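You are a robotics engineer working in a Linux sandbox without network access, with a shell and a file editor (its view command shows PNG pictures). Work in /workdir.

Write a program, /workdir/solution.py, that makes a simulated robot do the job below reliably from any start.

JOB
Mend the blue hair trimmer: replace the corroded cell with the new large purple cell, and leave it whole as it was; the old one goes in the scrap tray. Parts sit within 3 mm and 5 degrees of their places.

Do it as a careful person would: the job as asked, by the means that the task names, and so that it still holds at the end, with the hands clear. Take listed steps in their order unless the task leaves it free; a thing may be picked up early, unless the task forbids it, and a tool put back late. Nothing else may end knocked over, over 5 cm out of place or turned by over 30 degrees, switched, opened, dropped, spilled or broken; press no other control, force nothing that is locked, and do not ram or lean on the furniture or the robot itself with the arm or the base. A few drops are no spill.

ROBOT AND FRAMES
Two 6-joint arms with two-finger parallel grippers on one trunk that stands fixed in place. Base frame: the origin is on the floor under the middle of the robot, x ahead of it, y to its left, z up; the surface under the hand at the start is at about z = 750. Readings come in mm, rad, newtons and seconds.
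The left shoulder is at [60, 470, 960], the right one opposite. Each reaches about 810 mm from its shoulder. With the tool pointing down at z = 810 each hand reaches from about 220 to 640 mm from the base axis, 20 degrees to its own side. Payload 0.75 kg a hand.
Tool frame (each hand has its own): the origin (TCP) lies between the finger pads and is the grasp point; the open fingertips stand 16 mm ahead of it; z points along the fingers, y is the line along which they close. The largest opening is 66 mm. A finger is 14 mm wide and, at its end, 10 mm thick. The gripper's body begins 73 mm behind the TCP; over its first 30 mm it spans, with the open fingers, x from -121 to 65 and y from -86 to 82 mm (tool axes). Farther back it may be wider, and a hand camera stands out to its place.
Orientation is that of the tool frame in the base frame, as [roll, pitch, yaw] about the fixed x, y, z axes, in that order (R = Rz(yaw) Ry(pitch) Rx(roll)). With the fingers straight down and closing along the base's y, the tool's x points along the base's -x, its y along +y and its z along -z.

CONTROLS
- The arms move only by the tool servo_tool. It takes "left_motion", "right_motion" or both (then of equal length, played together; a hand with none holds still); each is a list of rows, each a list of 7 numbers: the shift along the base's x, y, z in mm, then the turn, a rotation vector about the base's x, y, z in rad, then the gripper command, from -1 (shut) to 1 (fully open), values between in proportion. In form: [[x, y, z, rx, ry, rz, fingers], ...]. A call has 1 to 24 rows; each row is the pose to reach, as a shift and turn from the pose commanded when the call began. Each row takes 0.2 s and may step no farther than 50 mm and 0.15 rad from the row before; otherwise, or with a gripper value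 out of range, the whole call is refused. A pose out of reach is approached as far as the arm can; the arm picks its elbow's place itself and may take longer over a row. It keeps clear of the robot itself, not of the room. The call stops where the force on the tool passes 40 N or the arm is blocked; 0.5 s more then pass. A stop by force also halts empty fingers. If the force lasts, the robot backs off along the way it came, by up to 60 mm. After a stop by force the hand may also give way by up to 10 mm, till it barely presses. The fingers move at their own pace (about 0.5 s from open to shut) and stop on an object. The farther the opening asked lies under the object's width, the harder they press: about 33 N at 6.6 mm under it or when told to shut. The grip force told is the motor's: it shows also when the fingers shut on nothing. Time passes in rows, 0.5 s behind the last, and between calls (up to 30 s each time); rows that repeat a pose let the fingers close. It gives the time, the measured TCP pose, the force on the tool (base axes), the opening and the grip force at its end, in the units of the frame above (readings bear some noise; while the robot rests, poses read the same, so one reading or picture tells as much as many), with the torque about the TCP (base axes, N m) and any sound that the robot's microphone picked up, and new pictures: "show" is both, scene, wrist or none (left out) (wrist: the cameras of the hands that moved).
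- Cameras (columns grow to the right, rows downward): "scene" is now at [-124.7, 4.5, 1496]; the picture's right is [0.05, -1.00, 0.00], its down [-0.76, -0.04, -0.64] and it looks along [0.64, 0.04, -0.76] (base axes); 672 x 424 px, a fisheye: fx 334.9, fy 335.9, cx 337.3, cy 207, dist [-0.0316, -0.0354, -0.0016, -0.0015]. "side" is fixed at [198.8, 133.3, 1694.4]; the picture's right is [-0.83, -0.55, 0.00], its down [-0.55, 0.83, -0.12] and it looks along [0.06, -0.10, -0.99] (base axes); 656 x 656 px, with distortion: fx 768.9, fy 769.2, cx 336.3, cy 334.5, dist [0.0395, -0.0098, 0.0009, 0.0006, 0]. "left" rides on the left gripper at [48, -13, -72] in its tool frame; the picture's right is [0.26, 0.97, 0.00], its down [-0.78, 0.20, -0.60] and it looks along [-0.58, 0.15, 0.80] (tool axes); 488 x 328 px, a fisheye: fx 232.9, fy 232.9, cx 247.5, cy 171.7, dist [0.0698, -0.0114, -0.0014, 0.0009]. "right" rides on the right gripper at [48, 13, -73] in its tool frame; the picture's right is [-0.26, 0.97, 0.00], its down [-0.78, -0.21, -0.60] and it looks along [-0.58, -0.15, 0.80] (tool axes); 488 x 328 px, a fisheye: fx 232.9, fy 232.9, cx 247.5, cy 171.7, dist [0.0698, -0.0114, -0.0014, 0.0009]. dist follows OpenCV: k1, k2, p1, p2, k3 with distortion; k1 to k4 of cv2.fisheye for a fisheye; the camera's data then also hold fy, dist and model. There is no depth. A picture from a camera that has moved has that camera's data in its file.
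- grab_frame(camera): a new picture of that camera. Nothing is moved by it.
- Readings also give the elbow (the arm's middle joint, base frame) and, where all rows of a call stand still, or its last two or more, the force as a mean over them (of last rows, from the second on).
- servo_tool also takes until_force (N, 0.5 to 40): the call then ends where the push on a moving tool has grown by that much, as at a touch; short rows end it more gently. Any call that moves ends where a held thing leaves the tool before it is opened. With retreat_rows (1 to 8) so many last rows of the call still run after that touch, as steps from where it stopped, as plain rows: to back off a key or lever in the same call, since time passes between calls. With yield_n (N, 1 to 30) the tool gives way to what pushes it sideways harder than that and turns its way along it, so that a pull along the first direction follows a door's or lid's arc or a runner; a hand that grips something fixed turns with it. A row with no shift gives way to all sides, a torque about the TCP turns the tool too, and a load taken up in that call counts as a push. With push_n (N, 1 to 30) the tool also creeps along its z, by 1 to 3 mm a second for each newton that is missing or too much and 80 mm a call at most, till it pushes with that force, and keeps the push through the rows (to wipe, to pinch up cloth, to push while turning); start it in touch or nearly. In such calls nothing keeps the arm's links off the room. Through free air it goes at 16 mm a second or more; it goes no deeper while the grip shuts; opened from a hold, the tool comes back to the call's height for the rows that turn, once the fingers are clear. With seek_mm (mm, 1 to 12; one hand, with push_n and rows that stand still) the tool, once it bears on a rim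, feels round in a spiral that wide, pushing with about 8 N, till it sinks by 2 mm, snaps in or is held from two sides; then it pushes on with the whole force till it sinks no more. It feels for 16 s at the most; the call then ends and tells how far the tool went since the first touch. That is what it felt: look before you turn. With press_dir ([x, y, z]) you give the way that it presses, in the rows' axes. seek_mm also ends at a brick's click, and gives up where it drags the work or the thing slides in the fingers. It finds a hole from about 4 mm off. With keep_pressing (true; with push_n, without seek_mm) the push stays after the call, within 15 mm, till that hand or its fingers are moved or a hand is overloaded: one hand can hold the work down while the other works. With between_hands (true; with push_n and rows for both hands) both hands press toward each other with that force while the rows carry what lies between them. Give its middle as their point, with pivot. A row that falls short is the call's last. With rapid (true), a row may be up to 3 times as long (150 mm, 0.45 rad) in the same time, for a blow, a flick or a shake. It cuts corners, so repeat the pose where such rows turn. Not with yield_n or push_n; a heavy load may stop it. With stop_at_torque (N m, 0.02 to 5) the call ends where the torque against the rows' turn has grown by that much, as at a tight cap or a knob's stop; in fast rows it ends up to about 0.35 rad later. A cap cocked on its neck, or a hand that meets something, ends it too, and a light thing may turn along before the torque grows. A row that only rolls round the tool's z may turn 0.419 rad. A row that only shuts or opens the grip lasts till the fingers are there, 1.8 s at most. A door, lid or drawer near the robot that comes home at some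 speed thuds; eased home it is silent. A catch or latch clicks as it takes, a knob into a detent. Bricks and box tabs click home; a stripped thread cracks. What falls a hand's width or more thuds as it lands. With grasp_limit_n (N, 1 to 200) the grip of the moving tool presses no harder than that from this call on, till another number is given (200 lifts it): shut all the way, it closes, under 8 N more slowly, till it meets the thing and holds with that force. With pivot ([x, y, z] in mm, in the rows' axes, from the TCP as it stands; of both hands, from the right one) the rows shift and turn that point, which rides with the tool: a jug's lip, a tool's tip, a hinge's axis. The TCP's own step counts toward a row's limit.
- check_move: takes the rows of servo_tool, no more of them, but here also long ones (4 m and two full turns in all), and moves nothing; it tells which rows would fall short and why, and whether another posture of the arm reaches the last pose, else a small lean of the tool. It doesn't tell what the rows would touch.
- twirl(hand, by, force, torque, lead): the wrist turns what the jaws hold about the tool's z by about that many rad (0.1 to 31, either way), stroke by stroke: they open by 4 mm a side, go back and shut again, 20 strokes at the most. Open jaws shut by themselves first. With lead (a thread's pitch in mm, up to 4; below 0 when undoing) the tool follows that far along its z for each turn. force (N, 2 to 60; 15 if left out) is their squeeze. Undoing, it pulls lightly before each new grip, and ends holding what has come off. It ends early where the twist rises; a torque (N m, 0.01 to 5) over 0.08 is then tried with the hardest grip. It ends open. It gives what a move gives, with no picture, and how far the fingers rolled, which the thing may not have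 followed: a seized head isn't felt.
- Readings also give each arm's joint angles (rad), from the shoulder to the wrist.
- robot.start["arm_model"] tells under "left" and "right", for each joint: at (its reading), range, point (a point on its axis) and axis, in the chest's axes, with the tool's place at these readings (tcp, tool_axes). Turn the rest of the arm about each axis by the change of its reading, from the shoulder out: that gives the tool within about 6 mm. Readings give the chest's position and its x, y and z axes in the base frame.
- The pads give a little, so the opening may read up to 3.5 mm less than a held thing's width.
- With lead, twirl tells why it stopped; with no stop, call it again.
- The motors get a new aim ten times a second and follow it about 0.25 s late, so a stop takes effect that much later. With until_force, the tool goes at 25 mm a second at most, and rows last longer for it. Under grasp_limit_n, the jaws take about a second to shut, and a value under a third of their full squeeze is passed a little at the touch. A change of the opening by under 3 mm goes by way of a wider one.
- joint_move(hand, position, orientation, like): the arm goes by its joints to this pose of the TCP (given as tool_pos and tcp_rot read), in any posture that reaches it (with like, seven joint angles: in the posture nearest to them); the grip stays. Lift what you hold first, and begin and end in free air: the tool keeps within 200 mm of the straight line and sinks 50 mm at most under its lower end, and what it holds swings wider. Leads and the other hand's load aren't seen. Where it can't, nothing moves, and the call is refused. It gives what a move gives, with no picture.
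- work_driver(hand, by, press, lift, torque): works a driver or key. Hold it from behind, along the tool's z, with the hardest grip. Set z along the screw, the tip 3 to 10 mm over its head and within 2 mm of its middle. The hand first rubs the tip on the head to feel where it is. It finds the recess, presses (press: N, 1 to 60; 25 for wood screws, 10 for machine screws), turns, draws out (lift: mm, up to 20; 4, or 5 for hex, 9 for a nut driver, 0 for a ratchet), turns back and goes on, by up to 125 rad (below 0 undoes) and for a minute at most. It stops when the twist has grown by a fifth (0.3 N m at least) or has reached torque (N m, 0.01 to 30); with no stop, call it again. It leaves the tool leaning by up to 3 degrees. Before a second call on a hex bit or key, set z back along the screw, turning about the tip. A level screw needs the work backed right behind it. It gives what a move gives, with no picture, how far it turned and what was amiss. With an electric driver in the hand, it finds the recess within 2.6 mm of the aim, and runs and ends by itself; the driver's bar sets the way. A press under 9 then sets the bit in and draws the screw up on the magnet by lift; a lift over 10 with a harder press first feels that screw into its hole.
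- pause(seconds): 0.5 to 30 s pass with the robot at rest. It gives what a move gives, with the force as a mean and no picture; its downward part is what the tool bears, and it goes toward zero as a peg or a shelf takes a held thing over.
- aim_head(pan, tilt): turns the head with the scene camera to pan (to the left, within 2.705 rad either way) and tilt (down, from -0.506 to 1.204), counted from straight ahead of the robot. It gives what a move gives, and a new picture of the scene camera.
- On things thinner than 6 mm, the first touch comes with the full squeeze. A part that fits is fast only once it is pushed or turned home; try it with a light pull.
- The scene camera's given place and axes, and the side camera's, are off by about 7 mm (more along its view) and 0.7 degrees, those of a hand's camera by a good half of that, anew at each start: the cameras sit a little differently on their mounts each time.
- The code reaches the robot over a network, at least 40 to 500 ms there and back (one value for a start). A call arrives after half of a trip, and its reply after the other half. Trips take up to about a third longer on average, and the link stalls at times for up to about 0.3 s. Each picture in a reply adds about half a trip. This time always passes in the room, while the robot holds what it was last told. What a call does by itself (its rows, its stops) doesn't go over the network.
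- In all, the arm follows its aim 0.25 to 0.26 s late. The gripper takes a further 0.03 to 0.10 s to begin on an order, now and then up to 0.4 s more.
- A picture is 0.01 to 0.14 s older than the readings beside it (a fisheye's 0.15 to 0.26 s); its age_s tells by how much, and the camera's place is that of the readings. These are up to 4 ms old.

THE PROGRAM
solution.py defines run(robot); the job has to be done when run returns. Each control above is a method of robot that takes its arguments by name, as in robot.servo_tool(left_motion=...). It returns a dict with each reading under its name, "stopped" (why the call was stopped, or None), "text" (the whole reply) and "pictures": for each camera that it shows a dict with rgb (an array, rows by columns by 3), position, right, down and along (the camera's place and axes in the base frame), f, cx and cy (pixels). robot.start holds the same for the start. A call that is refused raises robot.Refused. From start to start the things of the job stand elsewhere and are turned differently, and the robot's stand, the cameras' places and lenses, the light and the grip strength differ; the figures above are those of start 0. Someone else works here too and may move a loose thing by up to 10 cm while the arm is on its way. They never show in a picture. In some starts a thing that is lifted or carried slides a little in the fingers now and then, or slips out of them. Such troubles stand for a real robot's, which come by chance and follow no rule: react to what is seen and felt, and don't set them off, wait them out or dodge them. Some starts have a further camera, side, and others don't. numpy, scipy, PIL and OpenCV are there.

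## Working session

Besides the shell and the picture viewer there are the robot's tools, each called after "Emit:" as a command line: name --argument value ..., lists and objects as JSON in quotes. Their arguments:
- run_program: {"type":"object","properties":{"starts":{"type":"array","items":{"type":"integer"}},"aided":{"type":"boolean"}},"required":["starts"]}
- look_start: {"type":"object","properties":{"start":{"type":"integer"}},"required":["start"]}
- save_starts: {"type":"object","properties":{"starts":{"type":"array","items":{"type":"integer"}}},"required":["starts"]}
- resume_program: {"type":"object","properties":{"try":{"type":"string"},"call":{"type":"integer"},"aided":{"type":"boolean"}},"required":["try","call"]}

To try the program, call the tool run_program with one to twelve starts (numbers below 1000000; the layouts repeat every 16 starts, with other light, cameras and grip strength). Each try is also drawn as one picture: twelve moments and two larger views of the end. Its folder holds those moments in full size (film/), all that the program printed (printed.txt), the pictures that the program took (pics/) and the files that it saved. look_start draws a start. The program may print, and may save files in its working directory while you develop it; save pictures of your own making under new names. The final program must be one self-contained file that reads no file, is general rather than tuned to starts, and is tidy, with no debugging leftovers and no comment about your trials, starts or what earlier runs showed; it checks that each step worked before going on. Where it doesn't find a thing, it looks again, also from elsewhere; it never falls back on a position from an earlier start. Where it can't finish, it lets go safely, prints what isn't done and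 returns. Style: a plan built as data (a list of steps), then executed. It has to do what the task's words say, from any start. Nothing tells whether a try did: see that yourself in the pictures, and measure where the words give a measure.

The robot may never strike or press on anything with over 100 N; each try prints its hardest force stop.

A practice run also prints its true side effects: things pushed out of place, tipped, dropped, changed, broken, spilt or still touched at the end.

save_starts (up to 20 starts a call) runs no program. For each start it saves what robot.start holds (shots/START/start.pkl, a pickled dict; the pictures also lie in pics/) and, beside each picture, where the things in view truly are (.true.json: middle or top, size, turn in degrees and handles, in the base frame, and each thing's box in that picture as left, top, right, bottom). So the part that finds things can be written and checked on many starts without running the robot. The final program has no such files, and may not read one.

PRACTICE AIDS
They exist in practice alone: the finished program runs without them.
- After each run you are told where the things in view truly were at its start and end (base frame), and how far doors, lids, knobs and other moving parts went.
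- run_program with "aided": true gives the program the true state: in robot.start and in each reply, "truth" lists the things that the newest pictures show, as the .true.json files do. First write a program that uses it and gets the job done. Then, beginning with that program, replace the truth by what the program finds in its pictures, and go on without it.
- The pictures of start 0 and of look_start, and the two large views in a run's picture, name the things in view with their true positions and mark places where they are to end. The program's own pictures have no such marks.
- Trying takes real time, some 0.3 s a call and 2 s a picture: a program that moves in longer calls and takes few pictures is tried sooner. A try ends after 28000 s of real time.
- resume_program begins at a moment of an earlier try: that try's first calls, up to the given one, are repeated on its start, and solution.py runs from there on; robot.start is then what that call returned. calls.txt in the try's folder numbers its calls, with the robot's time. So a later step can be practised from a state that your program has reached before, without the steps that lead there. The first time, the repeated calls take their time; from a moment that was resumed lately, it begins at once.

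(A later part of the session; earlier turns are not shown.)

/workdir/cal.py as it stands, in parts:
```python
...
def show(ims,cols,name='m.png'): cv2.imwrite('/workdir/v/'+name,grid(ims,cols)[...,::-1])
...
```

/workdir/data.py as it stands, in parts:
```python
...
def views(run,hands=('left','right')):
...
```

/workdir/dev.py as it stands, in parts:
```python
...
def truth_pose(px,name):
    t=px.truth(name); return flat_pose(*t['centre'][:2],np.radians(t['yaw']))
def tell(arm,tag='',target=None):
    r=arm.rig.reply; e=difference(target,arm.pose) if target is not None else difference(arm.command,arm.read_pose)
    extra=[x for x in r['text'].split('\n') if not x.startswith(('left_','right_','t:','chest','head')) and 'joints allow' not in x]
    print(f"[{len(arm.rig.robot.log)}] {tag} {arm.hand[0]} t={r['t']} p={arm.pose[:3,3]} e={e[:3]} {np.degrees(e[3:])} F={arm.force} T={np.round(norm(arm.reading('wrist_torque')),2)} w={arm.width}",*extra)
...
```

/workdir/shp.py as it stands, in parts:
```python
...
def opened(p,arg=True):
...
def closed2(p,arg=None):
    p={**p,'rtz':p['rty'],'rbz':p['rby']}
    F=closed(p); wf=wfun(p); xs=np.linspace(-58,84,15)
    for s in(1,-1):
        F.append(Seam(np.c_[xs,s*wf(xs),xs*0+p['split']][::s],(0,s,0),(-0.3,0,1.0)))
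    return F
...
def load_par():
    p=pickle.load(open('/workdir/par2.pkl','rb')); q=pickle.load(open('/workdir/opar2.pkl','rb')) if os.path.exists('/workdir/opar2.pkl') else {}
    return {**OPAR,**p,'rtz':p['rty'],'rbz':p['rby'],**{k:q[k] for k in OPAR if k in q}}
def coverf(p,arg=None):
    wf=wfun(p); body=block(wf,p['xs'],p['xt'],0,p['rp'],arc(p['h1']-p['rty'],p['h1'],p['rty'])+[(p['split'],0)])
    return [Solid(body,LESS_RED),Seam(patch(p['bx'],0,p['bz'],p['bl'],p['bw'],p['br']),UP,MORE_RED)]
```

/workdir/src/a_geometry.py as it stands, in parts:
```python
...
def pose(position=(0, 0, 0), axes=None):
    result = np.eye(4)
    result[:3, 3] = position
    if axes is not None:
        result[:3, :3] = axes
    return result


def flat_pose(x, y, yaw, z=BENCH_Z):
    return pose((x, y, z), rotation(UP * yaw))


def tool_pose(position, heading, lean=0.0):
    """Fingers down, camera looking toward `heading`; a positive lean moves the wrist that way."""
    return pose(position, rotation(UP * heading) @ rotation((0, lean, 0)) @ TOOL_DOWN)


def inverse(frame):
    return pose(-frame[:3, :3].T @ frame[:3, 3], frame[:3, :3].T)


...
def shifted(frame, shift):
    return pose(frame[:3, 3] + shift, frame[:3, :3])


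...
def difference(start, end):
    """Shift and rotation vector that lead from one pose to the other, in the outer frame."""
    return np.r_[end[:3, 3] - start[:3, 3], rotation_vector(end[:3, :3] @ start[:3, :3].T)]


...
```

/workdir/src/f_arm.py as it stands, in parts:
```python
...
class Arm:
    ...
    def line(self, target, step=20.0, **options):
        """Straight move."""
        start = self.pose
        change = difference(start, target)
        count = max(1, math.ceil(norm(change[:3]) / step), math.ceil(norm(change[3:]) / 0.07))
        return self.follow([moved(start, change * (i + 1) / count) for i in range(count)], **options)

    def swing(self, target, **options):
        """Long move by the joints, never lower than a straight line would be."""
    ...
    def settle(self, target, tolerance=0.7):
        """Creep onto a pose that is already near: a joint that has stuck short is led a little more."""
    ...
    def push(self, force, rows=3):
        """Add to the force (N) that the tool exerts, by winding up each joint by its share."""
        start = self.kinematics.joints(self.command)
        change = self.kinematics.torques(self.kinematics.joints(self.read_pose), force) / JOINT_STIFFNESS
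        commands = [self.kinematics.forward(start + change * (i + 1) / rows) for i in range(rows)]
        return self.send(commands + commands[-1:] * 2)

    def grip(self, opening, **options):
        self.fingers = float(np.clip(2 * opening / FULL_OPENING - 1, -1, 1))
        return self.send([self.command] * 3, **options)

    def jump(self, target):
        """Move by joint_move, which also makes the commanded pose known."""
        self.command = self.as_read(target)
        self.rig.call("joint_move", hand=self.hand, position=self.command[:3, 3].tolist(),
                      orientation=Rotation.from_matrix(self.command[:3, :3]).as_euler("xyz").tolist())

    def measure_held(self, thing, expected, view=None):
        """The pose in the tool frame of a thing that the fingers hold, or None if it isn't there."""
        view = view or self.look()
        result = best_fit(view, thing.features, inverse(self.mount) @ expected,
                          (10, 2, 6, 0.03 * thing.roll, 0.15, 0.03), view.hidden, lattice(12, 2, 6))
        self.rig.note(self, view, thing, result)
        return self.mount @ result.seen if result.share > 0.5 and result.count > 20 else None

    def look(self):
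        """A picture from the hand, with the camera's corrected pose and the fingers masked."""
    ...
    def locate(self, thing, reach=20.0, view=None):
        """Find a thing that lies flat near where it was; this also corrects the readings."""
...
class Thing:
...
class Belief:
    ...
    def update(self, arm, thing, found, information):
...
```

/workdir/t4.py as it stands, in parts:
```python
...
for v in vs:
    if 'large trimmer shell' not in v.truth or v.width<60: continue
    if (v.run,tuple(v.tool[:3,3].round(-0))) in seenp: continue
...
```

View /workdir/v/m.png

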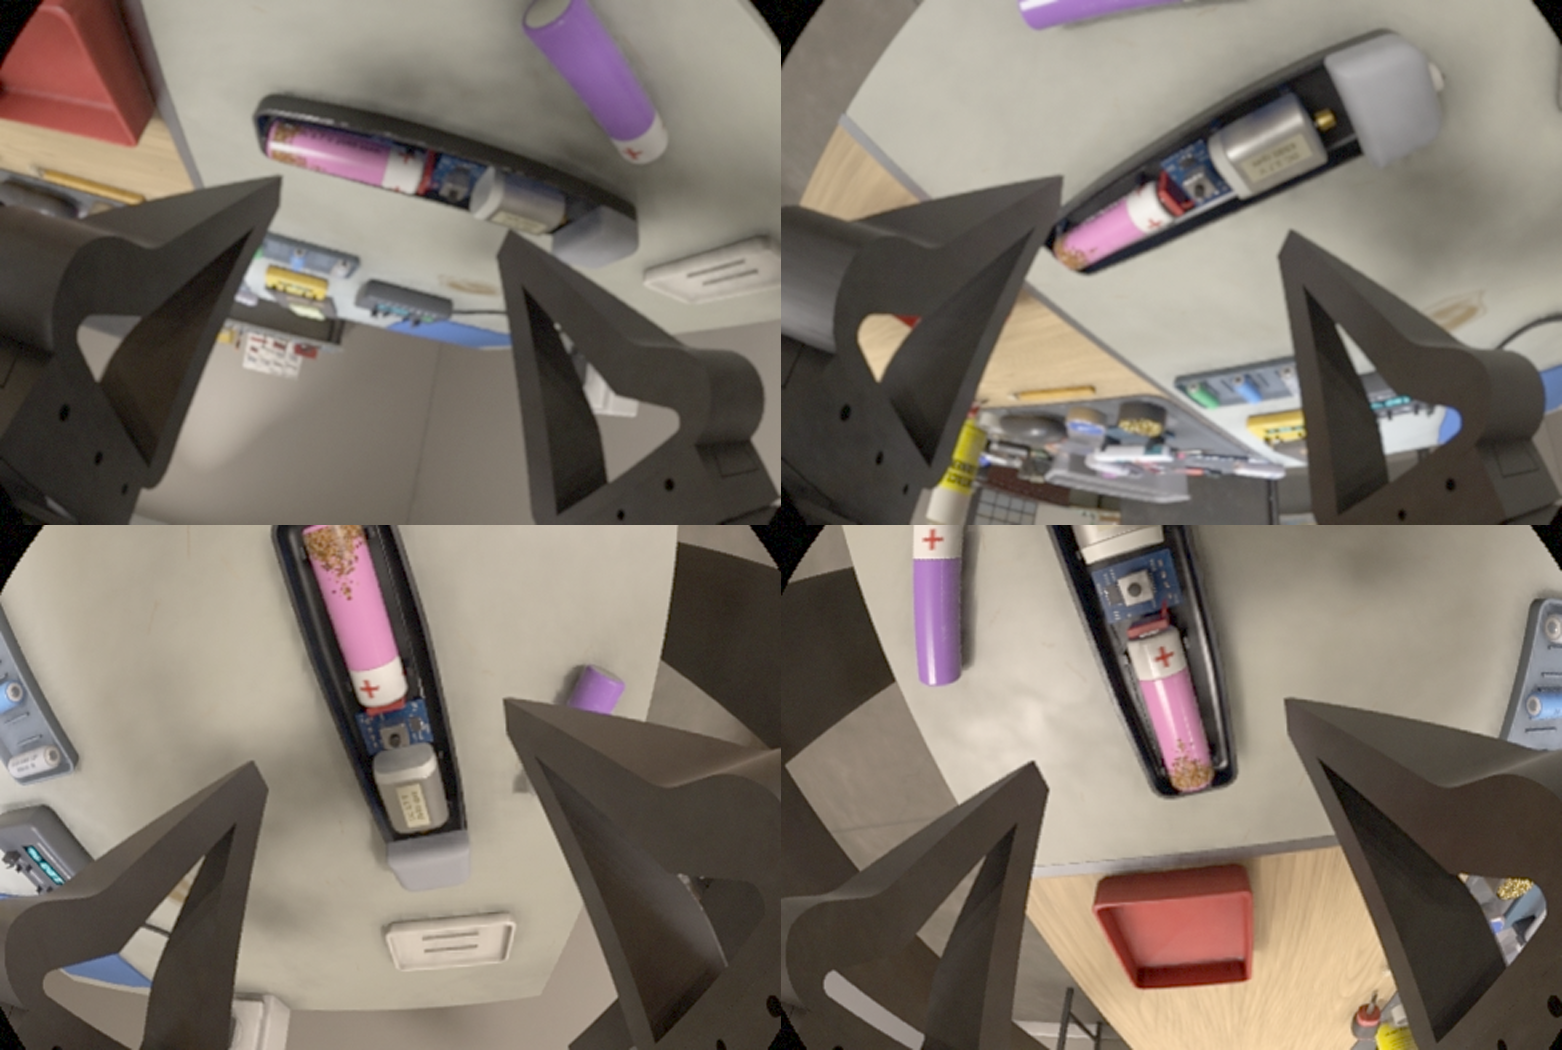

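```bash
cd /workdir && cat >> dev.py <<'E'
def checkpoint(tag,rig,**state):
    robot=rig.robot; rig.robot=None
    pickle.dump((rig,state),open(f'ck_{tag}.pkl','wb')); rig.robot=robot
    print('CHECKPOINT',tag,'log',len(robot.log),'t',rig.reply['t'])
def restore(px,path):
    rig,state=pickle.load(open(path,'rb')); rig.robot=px; rig.reply={**rig.reply,**px.start}; return rig,state
E
cat > solution.py <<'E'
import sys; sys.path.insert(0,'/workdir')
from shp import *
par=load_par(); par.update(m0=-47,m1=-11.4,mw=13.1,mz=23,cz=13,cx=52.5,c0=-31.6,c1=32.5,cb=-17.4,cr=8.9)
@harness
def run(px):
    rig=Rig(px); L,R=rig.left,rig.right
    T=Thing(rig.belief,'trimmer',closed2(par)); T.put(truth_pose(px,'large trimmer shell'),5)
    C=Thing(rig.belief,'cover',coverf(par))
    park={'left':tool_pose((280,380,950),-0.4),'right':tool_pose((280,-380,950),0.4)}
    for a in (L,R): a.jump(park[a.hand])
    GN=tool_pose((-78,0,22),math.pi,0.5); GC=tool_pose((-22,0,30.5),0,0.5)
    L.swing(shifted(T.pose@GN,UP*90)); L.locate(T); L.line(shifted(T.pose@GN,UP*30)); L.locate(T)
    L.line(T.pose@GN); L.locate(T); L.settle(T.pose@GN); tell(L,'settled',T.pose@GN); L.grip(0); tell(L,'grip',T.pose@GN); T.put(T.pose,2)
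    R.swing(shifted(T.pose@pose((40,0,0))@GC,UP*80)); R.locate(T); R.line(shifted(T.pose@GC,UP*25)); R.locate(T)
    R.line(T.pose@GC); tell(R,'down',T.pose@GC); R.locate(T); R.settle(T.pose@GC); tell(R,'settled',T.pose@GC); R.grip(0); tell(R,'grip',T.pose@GC)
    L.push(-UP*8); tell(L,'press',T.pose@GN)
    for dz in (5,10,16,24): R.line(T.pose@pose((dz*0.15,0,dz))@GC); tell(R,'pull',T.pose@GC); tell(L,'',T.pose@GN)
    R.line(shifted(T.pose@pose((10,0,0))@GC,UP*50))
    held=R.measure_held(C,inverse(GC)); print(difference(inverse(GC),held))
    goal=flat_pose(380,-400,np.radians(-80),750-9.7)
    R.swing(shifted(goal@inverse(held),UP*50)); held=R.measure_held(C,held); print(difference(inverse(GC),held))
    R.line(shifted(goal@inverse(held),UP*8))
    for dz in (4,1,-2): R.line(shifted(goal@inverse(held),UP*dz)); tell(R,'lower %d'%dz,goal@inverse(held))
    R.grip(66); C.put(goal,4); R.locate(C); R.line(shifted(R.pose,UP*50)); R.locate(C)
    T.name='open'; T.features=opened(par); T.put(T.pose,2)
    GO=tool_pose((52,0,24),0,0.2)
    R.swing(shifted(T.pose@GO,UP*60)); R.locate(T); R.grip(27); R.line(shifted(T.pose@GO,UP*22)); R.locate(T); R.settle(shifted(T.pose@GO,UP*22))
    checkpoint('a',rig,T=T,C=C)
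    R.line(T.pose@GO,step=8); tell(R,'down',T.pose@GO); R.locate(T); R.settle(T.pose@GO); tell(R,'settled',T.pose@GO); R.grip(0); tell(R,'grip',T.pose@GO)
    for dz in (4,8,12,16,22,30,45): R.line(T.pose@pose((0,0,dz))@GO); tell(R,'pull',T.pose@GO); tell(L,'',T.pose@GN)
    R.look()
    checkpoint('b',rig,T=T,C=C)
E
```

```text
(no output)
```

Emit:
run_program --starts '[13]' --aided true

```text
start 13: the program ran to its end; ended at 99 s after 63 calls; force stops 0; side effects: tr body is still touched; tr old is still touched; picture: runs/016_start13/film.png
truly, at the start (base frame, mm): large trimmer shell middle [388.0, -22.0, 764.0], turned -84.0 degrees; large purple cell middle [314.0, -13.0, 759.0], turned -111.0 degrees; blue trimmer cover middle [390.0, -40.0, 769.0], turned -84.0 degrees; scrap tray top [380.0, -235.0, 754.0], turned -90.0 degrees; scrap tray middle [380.0, -235.0, 762.0], turned -90.0 degrees; new parts tray middle [375.0, 170.0, 756.0], turned -90.0 degrees; flux brush middle [568.0, -303.0, 754.0], turned -92.0 degrees; battery cell middle [605.0, -130.0, 759.0], turned -180.0 degrees; battery cell middle [605.0, -88.0, 759.0], turned -180.0 degrees; spare cell tray middle [605.0, -90.0, 754.0], turned 90.0 degrees; brass wool pot middle [634.0, -218.0, 766.0], turned 90.0 degrees; battery cell middle [605.0, -46.0, 759.0], turned -180.0 degrees; flux tin lid middle [634.0, -298.0, 768.0], turned 90.0 degrees; flux tin middle [634.0, -298.0, 761.0], turned 90.0 degrees; charger button middle [658.0, 70.0, 775.0], slid to -0.0 (shut 0.0, open 1.0); cell charger plug middle [625.0, 277.0, 806.0], turned 0.0 degrees
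truly, at the end (base frame, mm): large trimmer shell middle [381.0, -20.0, 785.0], turned -86.0 degrees; large trimmer motor middle [378.0, 10.0, 776.0], turned -86.0 degrees; switch board middle [381.0, -23.0, 786.0], turned -86.0 degrees; large purple cell middle [314.0, -13.0, 759.0], turned -111.0 degrees; blue trimmer cover middle [382.0, -422.0, 760.0], turned -80.0 degrees; corroded cell middle [383.0, -71.0, 797.0], turned -86.0 degrees; scrap tray top [380.0, -235.0, 754.0], turned -90.0 degrees; new parts tray middle [375.0, 170.0, 756.0], turned -90.0 degrees; scrap tray middle [380.0, -235.0, 762.0], turned -90.0 degrees; battery cell middle [605.0, -88.0, 759.0], turned -180.0 degrees; battery cell middle [605.0, -46.0, 759.0], turned -180.0 degrees; spare cell tray middle [605.0, -90.0, 754.0], turned 90.0 degrees; battery cell middle [605.0, -130.0, 759.0], turned -180.0 degrees; charger button middle [658.0, 70.0, 775.0], slid to -0.0 (shut 0.0, open 1.0); cell charger cord middle [634.0, 185.0, 757.0]; cell charger middle [670.0, 40.0, 768.0], turned -90.0 degrees
truly, parts that move: charger button slides from 0 (shut) to 1 (open) mm: -0 at the start, -0 to -0 on the way, -0 at the end; contact cleaner nozzle slides from 0 (shut) to 3 (open) mm: -0 at the start, -0 to -0 on the way, -0 at the end; cell charger spring contact slides from -1 (shut) to 2 (open) mm: -0.6 at the start, -0.6 to -0.6 on the way, -0.6 at the end
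```

```bash
cd /workdir && cut -c1-200 runs/016_start13/out.txt | tail -48
```

```text
[10] settled l t=18.7 p=[381.   56.  772.4] e=[ 0.2 -0.3  0.4] [-0.1  0.1  0.2] F=[ 3.3 -3.9 -3.9] T=0.13 w=65.8
[11] grip l t=20.3 p=[379.7  55.7 772.6] e=[-1.1 -0.6  0.6] [-0.2  0.2  0.4] F=[ 3.  -2.7 -0.7] T=0.1 w=41.5
[13] see r trimmer 0.96/161 at [381.6 -23.6 752.8] -86.3 d=[-7.3 -2.4  2.8] [-0.2  3.5 -2.2] err=[0. 0. 0.] [0. 0. 0.]
[15] see r trimmer 0.94/200 at [389.1 -21.2 751.4] -84.4 d=[0.2 0.1 1.4] [ 1.4  0.8 -0.3] err=[ 2.1  2.3 -2.4] [ 0.2 -3.   2.2]
[16] down r t=30.6 p=[385.7  -1.8 780. ] e=[-0.9 -2.3 -0.5] [-0.1  0.  -0.1] F=[ 0.4 -0.4  1.8] T=0.14 w=66.0
[17] see r trimmer 0.93/210 at [388.7 -20.8 750.4] -84.1 d=[-0.1  0.6  0.4] [0.2 0.4 0. ] err=[ 1.2  3.1 -4.1] [-0.7 -3.5  2.4]
[21] settled r t=36.4 p=[387.5  -0.2 779.9] e=[ 1.  -0.7 -0.6] [ 0.  -0.1 -0.1] F=[ 4.3  3.8 -2.8] T=0.16 w=66.0
[22] grip r t=38.5 p=[387.2  -0.3 780.2] e=[ 0.7 -0.8 -0.3] [ 0.  -0.1 -0.2] F=[ 4.3  4.7 -0.5] T=0.09 w=45.5
[23] press l t=40.4 p=[376.7  57.4 772.6] e=[-4.1  1.2  0.6] [ 0.9 -0.4 -1. ] F=[ 0.8 -3.3  4.3] T=0.29 w=41.5 heard: pop
[24] pull r t=41.6 p=[385.2  -0.5 783.7] e=[-1.3 -1.   3.2] [-0.4  0.   0.1] F=[ 0.4 -0.1 -3. ] T=0.14 w=45.4
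[24]  l t=41.6 p=[376.9  57.7 772.5] e=[-3.9  1.5  0.5] [ 0.9 -0.6 -1.4] F=[ 0.8 -1.3  5.7] T=0.27 w=41.5
[25] pull r t=42.8 p=[386.9   0.9 791.5] e=[ 0.4  0.4 11. ] [ 0.1 -0.4  0.4] F=[ 2.2  3.8 -2.8] T=0.1 w=45.4
[25]  l t=42.8 p=[376.9  57.8 772.5] e=[-3.9  1.6  0.5] [ 0.9 -0.7 -1.5] F=[ 0.8 -1.6  4.1] T=0.21 w=41.5
[26] pull r t=44.0 p=[384.2  -3.5 794. ] e=[-2.3 -4.  13.5] [-0.3  0.1  0.2] F=[ 2.8  3.1 -4. ] T=0.16 w=45.4
[26]  l t=44.0 p=[376.8  57.9 772.5] e=[-4.   1.7  0.5] [ 1.  -0.7 -1.5] F=[ 0.3 -1.9  4.1] T=0.2 w=41.5
[27] pull r t=45.2 p=[385.3  -3.7 803. ] e=[-1.2 -4.2 22.5] [-0.3 -0.2  0.4] F=[ 0.1  0.4 -2.9] T=0.16 w=45.4
[27]  l t=45.2 p=[376.9  58.2 772.4] e=[-3.9  2.   0.4] [ 1.  -0.7 -1.6] F=[ 1.2 -2.8  3.3] T=0.19 w=41.5
[29] see r cover 0.97/163 at [389.7 -31.5 800.3] -83.6 d=[0. 0. 0.] [0. 0. 0.] err=[ 1.1  2.6 -4.5] [-0.8 -3.7  2.4]
[ 0.8 -0.  -1.1  0.  -0.  -0. ]
[31] see r cover 0.96/159 at [ 382.5 -397.4  794. ] -80.4 d=[0. 0. 0.] [0. 0. 0.] err=[ 1.1  2.6 -4.5] [-0.8 -3.7  2.4]
[ 0.8 -0.2 -0.9  0.  -0.   0. ]
[33] lower 4 r t=55.1 p=[ 377.9 -378.3  776. ] e=[1.7 0.6 6.2] [ 0.1 -0.4 -0.1] F=[-2.3 -0.1  0.9] T=0.14 w=45.4
[34] lower 1 r t=56.3 p=[ 377.7 -379.2  771.8] e=[ 1.5 -0.3  2. ] [-0.2 -0.4 -0. ] F=[-2.5  0.3  1.2] T=0.17 w=45.4
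[35] lower -2 r t=57.5 p=[ 378.9 -380.2  769. ] e=[ 2.7 -1.3 -0.8] [ 0.  -0.5 -0.2] F=[-1.6 -1.3  1. ] T=0.15 w=45.4
[37] see r cover 0.97/186 at [ 382.9 -401.   737.9] -80.1 d=[ 2.9 -1.  -2.4] [ 0.2 -0.6 -0.1] err=[ 1.1  2.6 -4.5] [-0.8 -3.7  2.4]
[39] see r cover 1.00/159 at [ 381.7 -400.5  739.9] -80.0 d=[ 0.4  0.  -0.4] [-0.4 -0.6  0.1] err=[-0.2  3.2 -2. ] [-0.9 -3.3  2.4]
[41] see r open 0.86/210 at [385.6 -19.6 748.3] -85.7 d=[-2.9  1.6 -1.7] [-1.3 -7.3 -1.4] err=[-0.2  3.  -1.8] [-0.8 -3.1  2.4]
[44] see r open 0.74/196 at [385.8 -19.1 751.1] -86.2 d=[ 4.4 -0.3  1.1] [ 1.  -2.8 -0.5] err=[ 3.7  1.7 -1.7] [0.7 2.1 2.3]
CHECKPOINT a log 48 t 76.1
[49] down r t=77.7 p=[388.5 -70.5 779. ] e=[0.1 0.8 5. ] [ 0.3 -0.3  0. ] F=[-4.7 -6.  12.4] T=0.14 w=27.2
[50] see r open 0.75/219 at [387.6 -18.5 750.7] -86.4 d=[2.6 0.9 0.7] [ 0.7 -1.2 -0. ] err=[ 4.2  2.  -1.8] [0.1 3.5 2.3]
[54] settled r t=83.6 p=[391.7 -67.7 777.9] e=[1.  2.8 3.9] [ 0.5 -0.3  0.2] F=[-4.8 -3.6 24.1] T=0.38 w=27.1
[55] grip r t=89.8 p=[392.  -67.4 777.2] e=[1.3 3.1 3.2] [ 0.5 -0.4  0.3] F=[-3.1 -2.7 24.4] T=0.2 w=21.9
[56] pull r t=91.0 p=[390.1 -69.5 777.4] e=[-0.6  1.   3.4] [ 0.1 -0.1  0.4] F=[ 2.9  5.6 -4.3] T=0.37 w=22.1
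[56]  l t=91.0 p=[378.9  61.3 772.5] e=[-3.6  2.   0.5] [ 1.  -0.5  1.1] F=[ 0.3 -1.9  4.2] T=0.07 w=41.5
[57] pull r t=92.3 p=[389.  -70.6 778.7] e=[-1.7 -0.1  4.7] [-0.2  0.1  0.6] F=[ 3.1  7.8 -6.1] T=0.27 w=22.0
[57]  l t=92.3 p=[377.4  59.8 772.5] e=[-5.1  0.5  0.5] [ 1.  -0.4  1.3] F=[ 1.  -2.5  5.5] T=0.2 w=41.5
[58] pull r t=93.5 p=[388.4 -71.3 780.7] e=[-2.3 -0.8  6.7] [-0.5  0.1  0.7] F=[ 0.4  2.7 -8.2] T=0.28 w=22.0
[58]  l t=93.5 p=[377.   59.1 772.7] e=[-5.5 -0.2  0.7] [ 1.  -0.4  1.1] F=[ 0.  -0.8  8.5] T=0.2 w=41.3
[59] pull r t=94.8 p=[388.1 -71.4 783.9] e=[-2.6 -0.9  9.9] [-0.6  0.3  0.8] F=[ 0.5  1.6 -9.2] T=0.39 w=21.9
[59]  l t=94.8 p=[377.1  58.9 773.1] e=[-5.4 -0.4  1.1] [ 1.  -0.5  0.9] F=[-0.2  0.   8.9] T=0.27 w=41.5
[60] pull r t=96.0 p=[387.6 -71.4 788.8] e=[-3.1 -0.9 14.8] [-0.6  0.3  0.8] F=[ 1.7  1.7 -9.3] T=0.39 w=21.7
[60]  l t=96.0 p=[376.9  58.8 773.6] e=[-5.6 -0.5  1.6] [ 0.9 -0.6  0.8] F=[-1.5  0.7 10.1] T=0.23 w=41.5
[61] pull r t=97.2 p=[387.4 -71.1 796.5] e=[-3.3 -0.6 22.5] [-0.5  0.3  1. ] F=[ 1.4  3.7 -9.3] T=0.36 w=21.5
[61]  l t=97.2 p=[377.4  58.6 774.4] e=[-5.1 -0.7  2.4] [ 0.9 -0.8  0.7] F=[-1.3  1.  10.4] T=0.26 w=41.5
[62] pull r t=98.6 p=[384.8 -70.5 811.5] e=[-5.9 -0.  37.5] [-0.7  0.3  1.3] F=[ 0.6  4.5 -9.4] T=0.23 w=21.3
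[62]  l t=98.6 p=[376.3  57.2 775.4] e=[-6.2 -2.1  3.4] [ 0.7 -0.8  0.4] F=[-0.4 -1.4  8.4] T=0.19 w=41.2
CHECKPOINT b log 63 t 98.6
```

View /workdir/runs/016_start13/film.png

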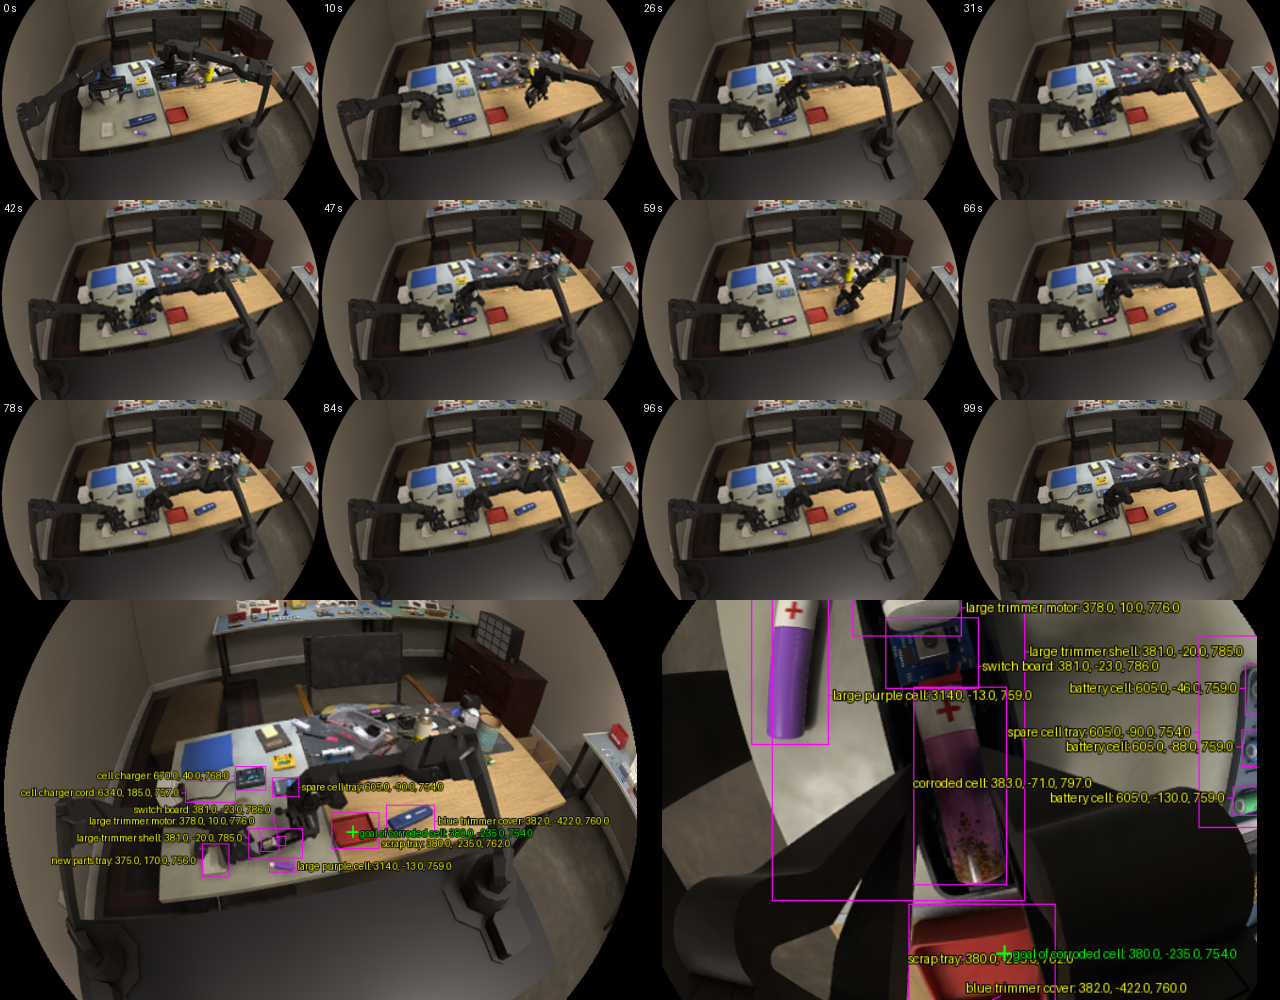

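```bash
cd /workdir && python3 - <<'E'
from shp import *
vs=views('016_start13')
print([(v.call,v.hand) for v in vs])
ims=[]
for v in vs[-3:]:
    ims.append(cv2.resize((255*(v.rgb[20:270,130:350]/255)**0.4).astype(np.uint8),None,fx=3,fy=3,interpolation=cv2.INTER_CUBIC))
show(ims,3)
E
```

```text
[(0, 'right'), (0, 'left'), (4, 'left'), (6, 'left'), (8, 'left'), (13, 'right'), (15, 'right'), (17, 'right'), (29, 'right'), (31, 'right'), (37, 'right'), (39, 'right'), (41, 'right'), (44, 'right'), (50, 'right'), (63, 'right')]
```

View /workdir/v/m.png

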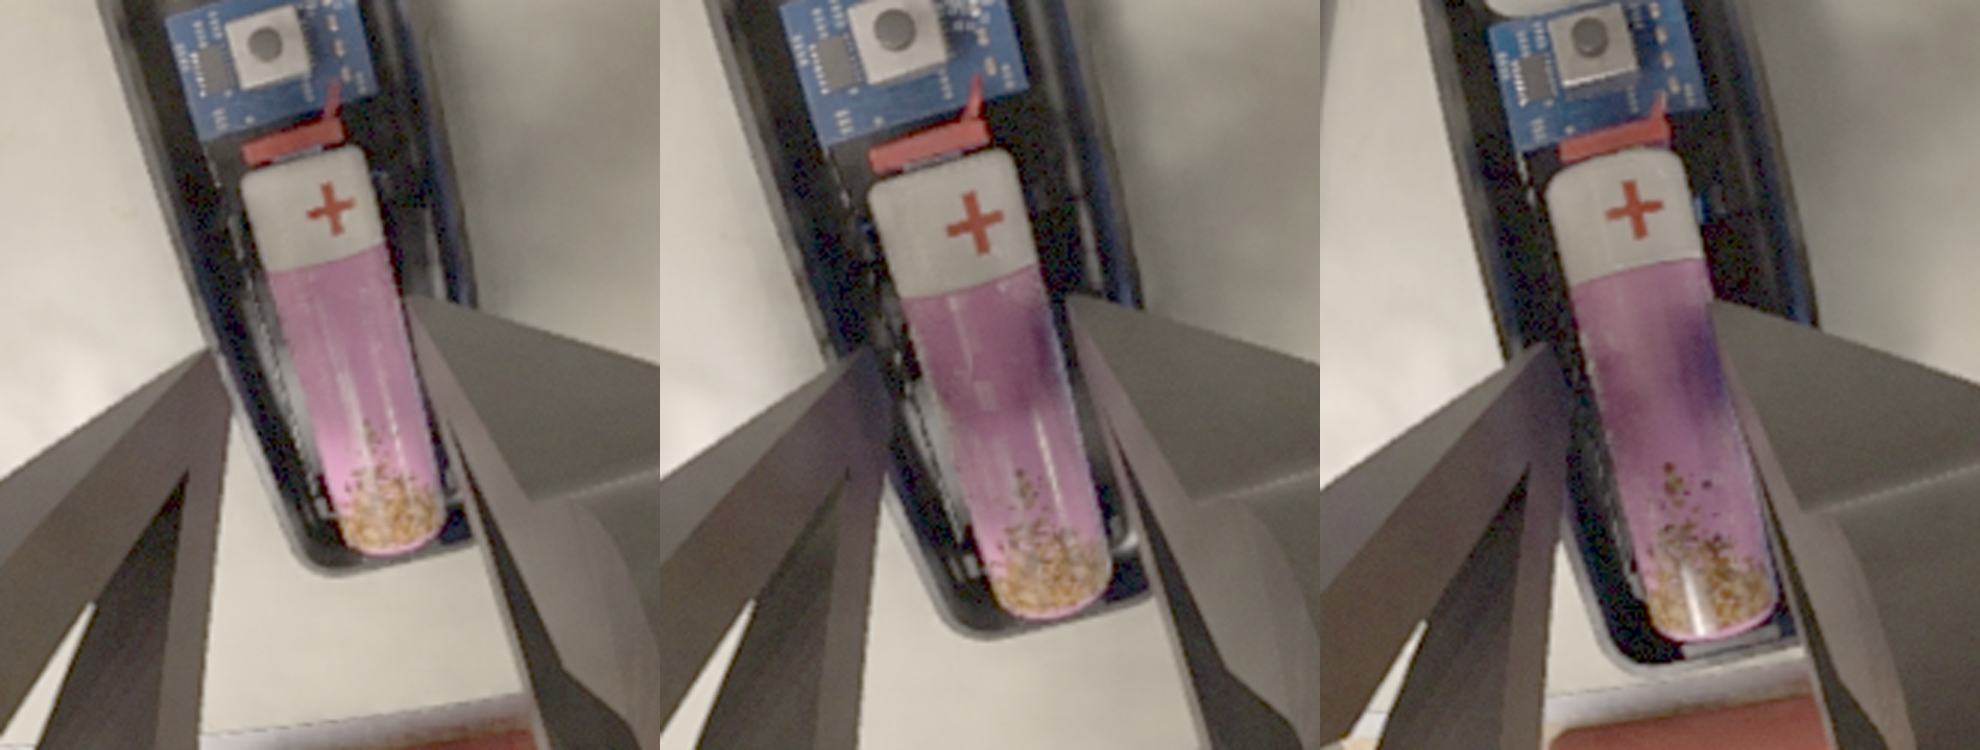

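```bash
cd /workdir && tail -22 runs/016_start13/calls.txt | cut -c1-120
cat > solution.py <<'E'
import sys; sys.path.insert(0,'/workdir')
from shp import *
@harness
def run(px):
    rig,S=restore(px,'/workdir/runs/016_start13/ck_a.pkl'); L,R=rig.left,rig.right; T,C=S['T'],S['C']
    GN=tool_pose((-78,0,22),math.pi,0.5); GO=tool_pose((52,0,28.5),0,0.2)
    R.locate(T); R.line(shifted(T.pose@GO,UP*8),step=8); R.locate(T); R.settle(shifted(T.pose@GO,UP*8))
    R.line(T.pose@GO,step=4); tell(R,'down',T.pose@GO); R.locate(T); R.settle(T.pose@GO); tell(R,'settled',T.pose@GO); R.look(); R.grip(0); tell(R,'grip',T.pose@GO); R.look()
    for dz in (4,8,12,16,22,30,45): R.line(T.pose@pose((0,0,dz))@GO); tell(R,'pull',T.pose@GO); tell(L,'',T.pose@GN)
    R.look()
    checkpoint('b',rig,T=T,C=C)
E
```

```text
42 68.7 s servo_tool
43 70.3 s servo_tool
44 70.6 s grab_frame
45 72.6 s servo_tool
46 73.8 s servo_tool
47 74.9 s servo_tool
48 76.1 s servo_tool
49 77.7 s servo_tool
50 78.0 s grab_frame
51 80.0 s servo_tool
52 81.2 s servo_tool
53 82.4 s servo_tool
54 83.6 s servo_tool
55 89.8 s servo_tool
56 91.0 s servo_tool
57 92.3 s servo_tool
58 93.5 s servo_tool
59 94.8 s servo_tool
60 96.0 s servo_tool
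61 97.2 s servo_tool
62 98.6 s servo_tool
63 98.9 s grab_frame
```

Emit:
resume_program --try "runs/016_start13" --call 48 --aided true

```text
start 13: the program ran to its end; ended at 100 s after 23 calls; force stops 0; side effects: tr body is still touched; tr old is still touched; picture: runs/017_start13/film.png
truly, at the start (base frame, mm): large trimmer shell middle [388.0, -22.0, 764.0], turned -84.0 degrees; large purple cell middle [314.0, -13.0, 759.0], turned -111.0 degrees; blue trimmer cover middle [390.0, -40.0, 769.0], turned -84.0 degrees; scrap tray top [380.0, -235.0, 754.0], turned -90.0 degrees; scrap tray middle [380.0, -235.0, 762.0], turned -90.0 degrees; new parts tray middle [375.0, 170.0, 756.0], turned -90.0 degrees; flux brush middle [568.0, -303.0, 754.0], turned -92.0 degrees; battery cell middle [605.0, -130.0, 759.0], turned -180.0 degrees; battery cell middle [605.0, -88.0, 759.0], turned -180.0 degrees; spare cell tray middle [605.0, -90.0, 754.0], turned 90.0 degrees; brass wool pot middle [634.0, -218.0, 766.0], turned 90.0 degrees; battery cell middle [605.0, -46.0, 759.0], turned -180.0 degrees; flux tin lid middle [634.0, -298.0, 768.0], turned 90.0 degrees; flux tin middle [634.0, -298.0, 761.0], turned 90.0 degrees; charger button middle [658.0, 70.0, 775.0], slid to -0.0 (shut 0.0, open 1.0); cell charger plug middle [625.0, 277.0, 806.0], turned 0.0 degrees
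truly, at the end (base frame, mm): large trimmer shell middle [381.0, -20.0, 785.0], turned -86.0 degrees; large trimmer motor middle [379.0, 10.0, 776.0], turned -86.0 degrees; switch board middle [381.0, -23.0, 786.0], turned -86.0 degrees; large purple cell middle [314.0, -13.0, 759.0], turned -111.0 degrees; blue trimmer cover middle [381.0, -422.0, 760.0], turned -80.0 degrees; corroded cell middle [384.0, -70.0, 801.0], turned -85.0 degrees; scrap tray top [380.0, -235.0, 754.0], turned -90.0 degrees; new parts tray middle [375.0, 170.0, 756.0], turned -90.0 degrees; scrap tray middle [380.0, -235.0, 762.0], turned -90.0 degrees; battery cell middle [605.0, -88.0, 759.0], turned -180.0 degrees; battery cell middle [605.0, -46.0, 759.0], turned -180.0 degrees; spare cell tray middle [605.0, -90.0, 754.0], turned 90.0 degrees; battery cell middle [605.0, -130.0, 759.0], turned -180.0 degrees; charger button middle [658.0, 70.0, 775.0], slid to -0.0 (shut 0.0, open 1.0); cell charger cord middle [634.0, 185.0, 757.0]; cell charger middle [670.0, 40.0, 768.0], turned -90.0 degrees
truly, parts that move: charger button slides from 0 (shut) to 1 (open) mm: -0 at the start, -0 to -0 on the way, -0 at the end; contact cleaner nozzle slides from 0 (shut) to 3 (open) mm: -0 at the start, -0 to -0 on the way, -0 at the end; cell charger spring contact slides from -1 (shut) to 2 (open) mm: -0.6 at the start, -0.6 to -0.6 on the way, -0.6 at the end
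```

```bash
cd /workdir && cut -c1-200 runs/017_start13/out.txt | tail -48; python3 - <<'E'
from shp import *
vs=views('017_start13')
ims=[]
for v in vs[-3:]:
    ims.append(cv2.resize((255*(v.rgb[20:270,130:350]/255)**0.4).astype(np.uint8),None,fx=2.5,fy=2.5,interpolation=cv2.INTER_CUBIC))
show(ims,3)
E
```

```text
[1] see r open 0.77/205 at [385.5 -19.6 748.6] -85.0 d=[ 0.5 -0.2 -1.4] [-1.3 -1.5  1.4] err=[ 4.2  2.  -1.8] [0.1 3.5 2.3]
[3] see r open 0.75/212 at [386.9 -19.6 751.5] -86.1 d=[ 1.9 -0.4  1.5] [ 1.3 -0.6 -0.2] err=[ 3.9  1.8 -1.6] [0.8 4.  2.1]
[7] down r t=83.0 p=[390.3 -70.1 781.2] e=[1.5 1.2 2.7] [ 0.5 -0.4 -0. ] F=[-1.8 -2.6  4.5] T=0.27 w=27.3
[8] see r open 0.73/213 at [386.2 -19.  750.9] -86.2 d=[1.  0.3 0.9] [ 0.9 -0.2 -0.1] err=[ 2.6  2.3 -1.9] [0.3 3.9 1.9]
[12] settled r t=89.0 p=[389.3 -70.3 779.9] e=[0.5 1.  1.4] [ 0.  -0.2 -0.1] F=[-0.1  1.1  8.4] T=0.22 w=26.4
[14] grip r t=91.0 p=[389.3 -70.1 780.9] e=[0.5 1.2 2.4] [ 0.  -0.1  0.5] F=[-0.1  0.7 10.4] T=0.17 w=16.7
[16] pull r t=92.7 p=[387.9 -70.9 781.2] e=[-0.9  0.4  2.7] [-0.3 -0.2  0.1] F=[ 5.8  6.5 -3.5] T=0.11 w=16.7
[16]  l t=92.7 p=[377.1  59.5 772.5] e=[-3.2  1.1  0.5] [ 1.  -0.7  0.6] F=[ 0.  -1.7  5.8] T=0.17 w=41.4
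[17] pull r t=93.8 p=[386.6 -71.5 782.8] e=[-2.2 -0.2  4.3] [-0.2  0.3 -0.1] F=[ 3.5  4.6 -5.3] T=0.18 w=16.7
[17]  l t=93.8 p=[376.4  58.8 772.7] e=[-3.9  0.4  0.7] [ 1.  -0.7  0.3] F=[-0.2 -0.4  7.3] T=0.23 w=41.4
[18] pull r t=95.1 p=[386.8 -71.7 787.7] e=[-2.  -0.4  9.2] [-0.2  0.4  0.1] F=[ 1.4  2.4 -7. ] T=0.16 w=16.7
[18]  l t=95.1 p=[376.5  58.7 773.1] e=[-3.8  0.3  1.1] [ 0.9 -0.8  0.4] F=[-0.8  0.5  7. ] T=0.21 w=41.4
[19] pull r t=96.3 p=[387.  -71.4 791.5] e=[-1.8 -0.1 13. ] [-0.2  0.3  0.1] F=[ 1.   2.5 -6.4] T=0.16 w=16.7
[19]  l t=96.3 p=[376.6  58.7 773.5] e=[-3.7  0.3  1.5] [ 0.9 -0.8  0.4] F=[-2.2  0.5  8.8] T=0.2 w=41.3
[20] pull r t=97.5 p=[387.  -71.  796.5] e=[-1.8  0.3 18. ] [-0.3  0.4  0.1] F=[ 1.5  3.1 -6.8] T=0.16 w=16.7
[20]  l t=97.5 p=[376.8  58.6 773.9] e=[-3.5  0.2  1.9] [ 0.9 -0.8  0.4] F=[-1.7  0.9 11.4] T=0.2 w=41.3
[21] pull r t=98.7 p=[386.9 -70.6 804.6] e=[-1.9  0.7 26.1] [-0.2  0.1  0.2] F=[ 1.3  3.2 -6.8] T=0.23 w=16.7
[21]  l t=98.7 p=[377.   58.1 774.6] e=[-3.3 -0.3  2.6] [ 0.8 -0.8  0.3] F=[-0.4 -0.4  7. ] T=0.2 w=40.9
[22] pull r t=99.9 p=[385.2 -68.6 819.5] e=[-3.6  2.7 41. ] [-0.2  0.4  0.4] F=[ 1.4  4.5 -6.4] T=0.2 w=16.7
[22]  l t=99.9 p=[376.9  57.4 775.6] e=[-3.4 -1.   3.6] [ 0.7 -1.   0.3] F=[-0.8  0.3  9.4] T=0.25 w=41.1
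CHECKPOINT b log 23 t 99.9
```

View /workdir/v/m.png

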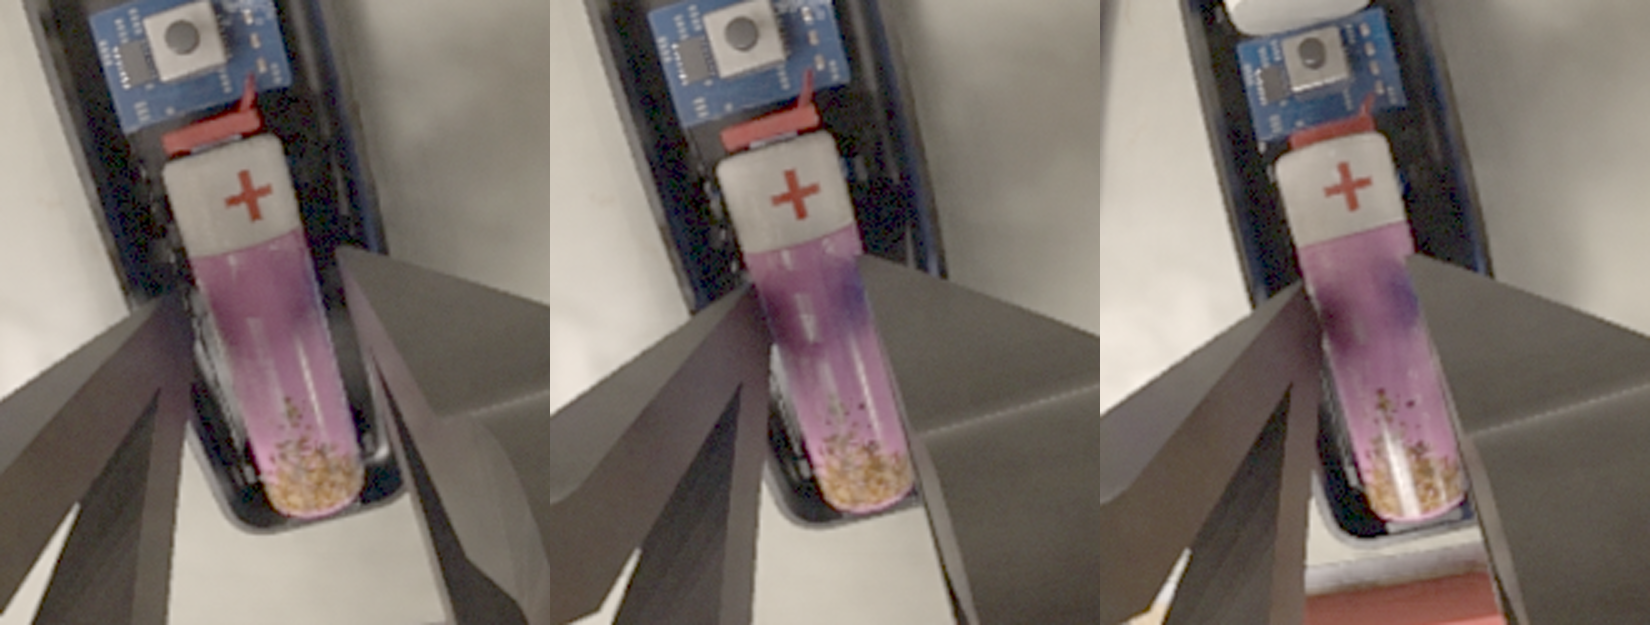

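```bash
cd /workdir && cat > solution.py <<'E'
import sys; sys.path.insert(0,'/workdir')
from shp import *
@harness
def run(px):
    rig,S=restore(px,'/workdir/runs/016_start13/ck_a.pkl'); L,R=rig.left,rig.right; T,C=S['T'],S['C']
    GN=tool_pose((-78,0,22),math.pi,0.5); GO=tool_pose((57,0,28.5),0,0.3); GS=tool_pose((-22,0,18.5),math.pi,0.58)
    R.line(T.pose@pose((25,0,30))@GO)
    L.push(UP*8); L.grip(66); T.put(T.pose,3); L.line(T.pose@pose((-20,0,35))@GS); L.locate(T); L.line(T.pose@pose((0,0,15))@GS); L.locate(T); L.line(T.pose@GS,step=8); L.settle(T.pose@GS); tell(L,'settled',T.pose@GS)
    L.grip(0); tell(L,'grip',T.pose@GS); L.push(-UP*15); tell(L,'press',T.pose@GS); T.put(T.pose,3)
    R.locate(T); R.line(shifted(T.pose@GO,UP*10),step=8); R.locate(T); R.settle(shifted(T.pose@GO,UP*10))
    checkpoint('a',rig,T=T,C=C)
    R.line(T.pose@GO,step=4); tell(R,'down',T.pose@GO); R.locate(T); R.settle(T.pose@GO); tell(R,'settled',T.pose@GO); R.look(); R.grip(0); tell(R,'grip',T.pose@GO); R.look()
    for dz in (4,8,12,16,22,30,45): R.line(T.pose@pose((0,0,dz))@GO); tell(R,'pull',T.pose@GO); tell(L,'',T.pose@GS)
    R.look()
    checkpoint('b',rig,T=T,C=C)
E
```

```text
(no output)
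```

Emit:
resume_program --try "runs/016_start13" --call 48 --aided true

```text
start 13: the program ran to its end; ended at 118 s after 35 calls; force stops 0; side effects: tr body is still touched; picture: runs/018_start13/film.png
truly, at the start (base frame, mm): large trimmer shell middle [388.0, -22.0, 764.0], turned -84.0 degrees; large purple cell middle [314.0, -13.0, 759.0], turned -111.0 degrees; blue trimmer cover middle [390.0, -40.0, 769.0], turned -84.0 degrees; scrap tray top [380.0, -235.0, 754.0], turned -90.0 degrees; scrap tray middle [380.0, -235.0, 762.0], turned -90.0 degrees; new parts tray middle [375.0, 170.0, 756.0], turned -90.0 degrees; flux brush middle [568.0, -303.0, 754.0], turned -92.0 degrees; battery cell middle [605.0, -130.0, 759.0], turned -180.0 degrees; battery cell middle [605.0, -88.0, 759.0], turned -180.0 degrees; spare cell tray middle [605.0, -90.0, 754.0], turned 90.0 degrees; brass wool pot middle [634.0, -218.0, 766.0], turned 90.0 degrees; battery cell middle [605.0, -46.0, 759.0], turned -180.0 degrees; flux tin lid middle [634.0, -298.0, 768.0], turned 90.0 degrees; flux tin middle [634.0, -298.0, 761.0], turned 90.0 degrees; charger button middle [658.0, 70.0, 775.0], slid to -0.0 (shut 0.0, open 1.0); cell charger plug middle [625.0, 277.0, 806.0], turned 0.0 degrees
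truly, at the end (base frame, mm): large trimmer shell middle [387.0, -20.0, 764.0], turned -85.0 degrees; large trimmer motor middle [384.0, 12.0, 763.0], turned -85.0 degrees; switch board middle [387.0, -23.0, 765.0], turned -85.0 degrees; large purple cell middle [314.0, -13.0, 759.0], turned -111.0 degrees; blue trimmer cover middle [381.0, -422.0, 760.0], turned -80.0 degrees; corroded cell middle [391.0, -72.0, 763.0], turned -85.0 degrees; scrap tray top [380.0, -235.0, 754.0], turned -90.0 degrees; new parts tray middle [375.0, 170.0, 756.0], turned -90.0 degrees; scrap tray middle [380.0, -235.0, 762.0], turned -90.0 degrees; battery cell middle [605.0, -88.0, 759.0], turned -180.0 degrees; battery cell middle [605.0, -46.0, 759.0], turned -180.0 degrees; spare cell tray middle [605.0, -90.0, 754.0], turned 90.0 degrees; battery cell middle [605.0, -130.0, 759.0], turned -180.0 degrees; charger button middle [658.0, 70.0, 775.0], slid to -0.0 (shut 0.0, open 1.0); cell charger middle [670.0, 40.0, 768.0], turned -90.0 degrees; brass wool pot middle [634.0, -218.0, 766.0], turned 90.0 degrees
truly, parts that move: charger button slides from 0 (shut) to 1 (open) mm: -0 at the start, -0 to -0 on the way, -0 at the end
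```

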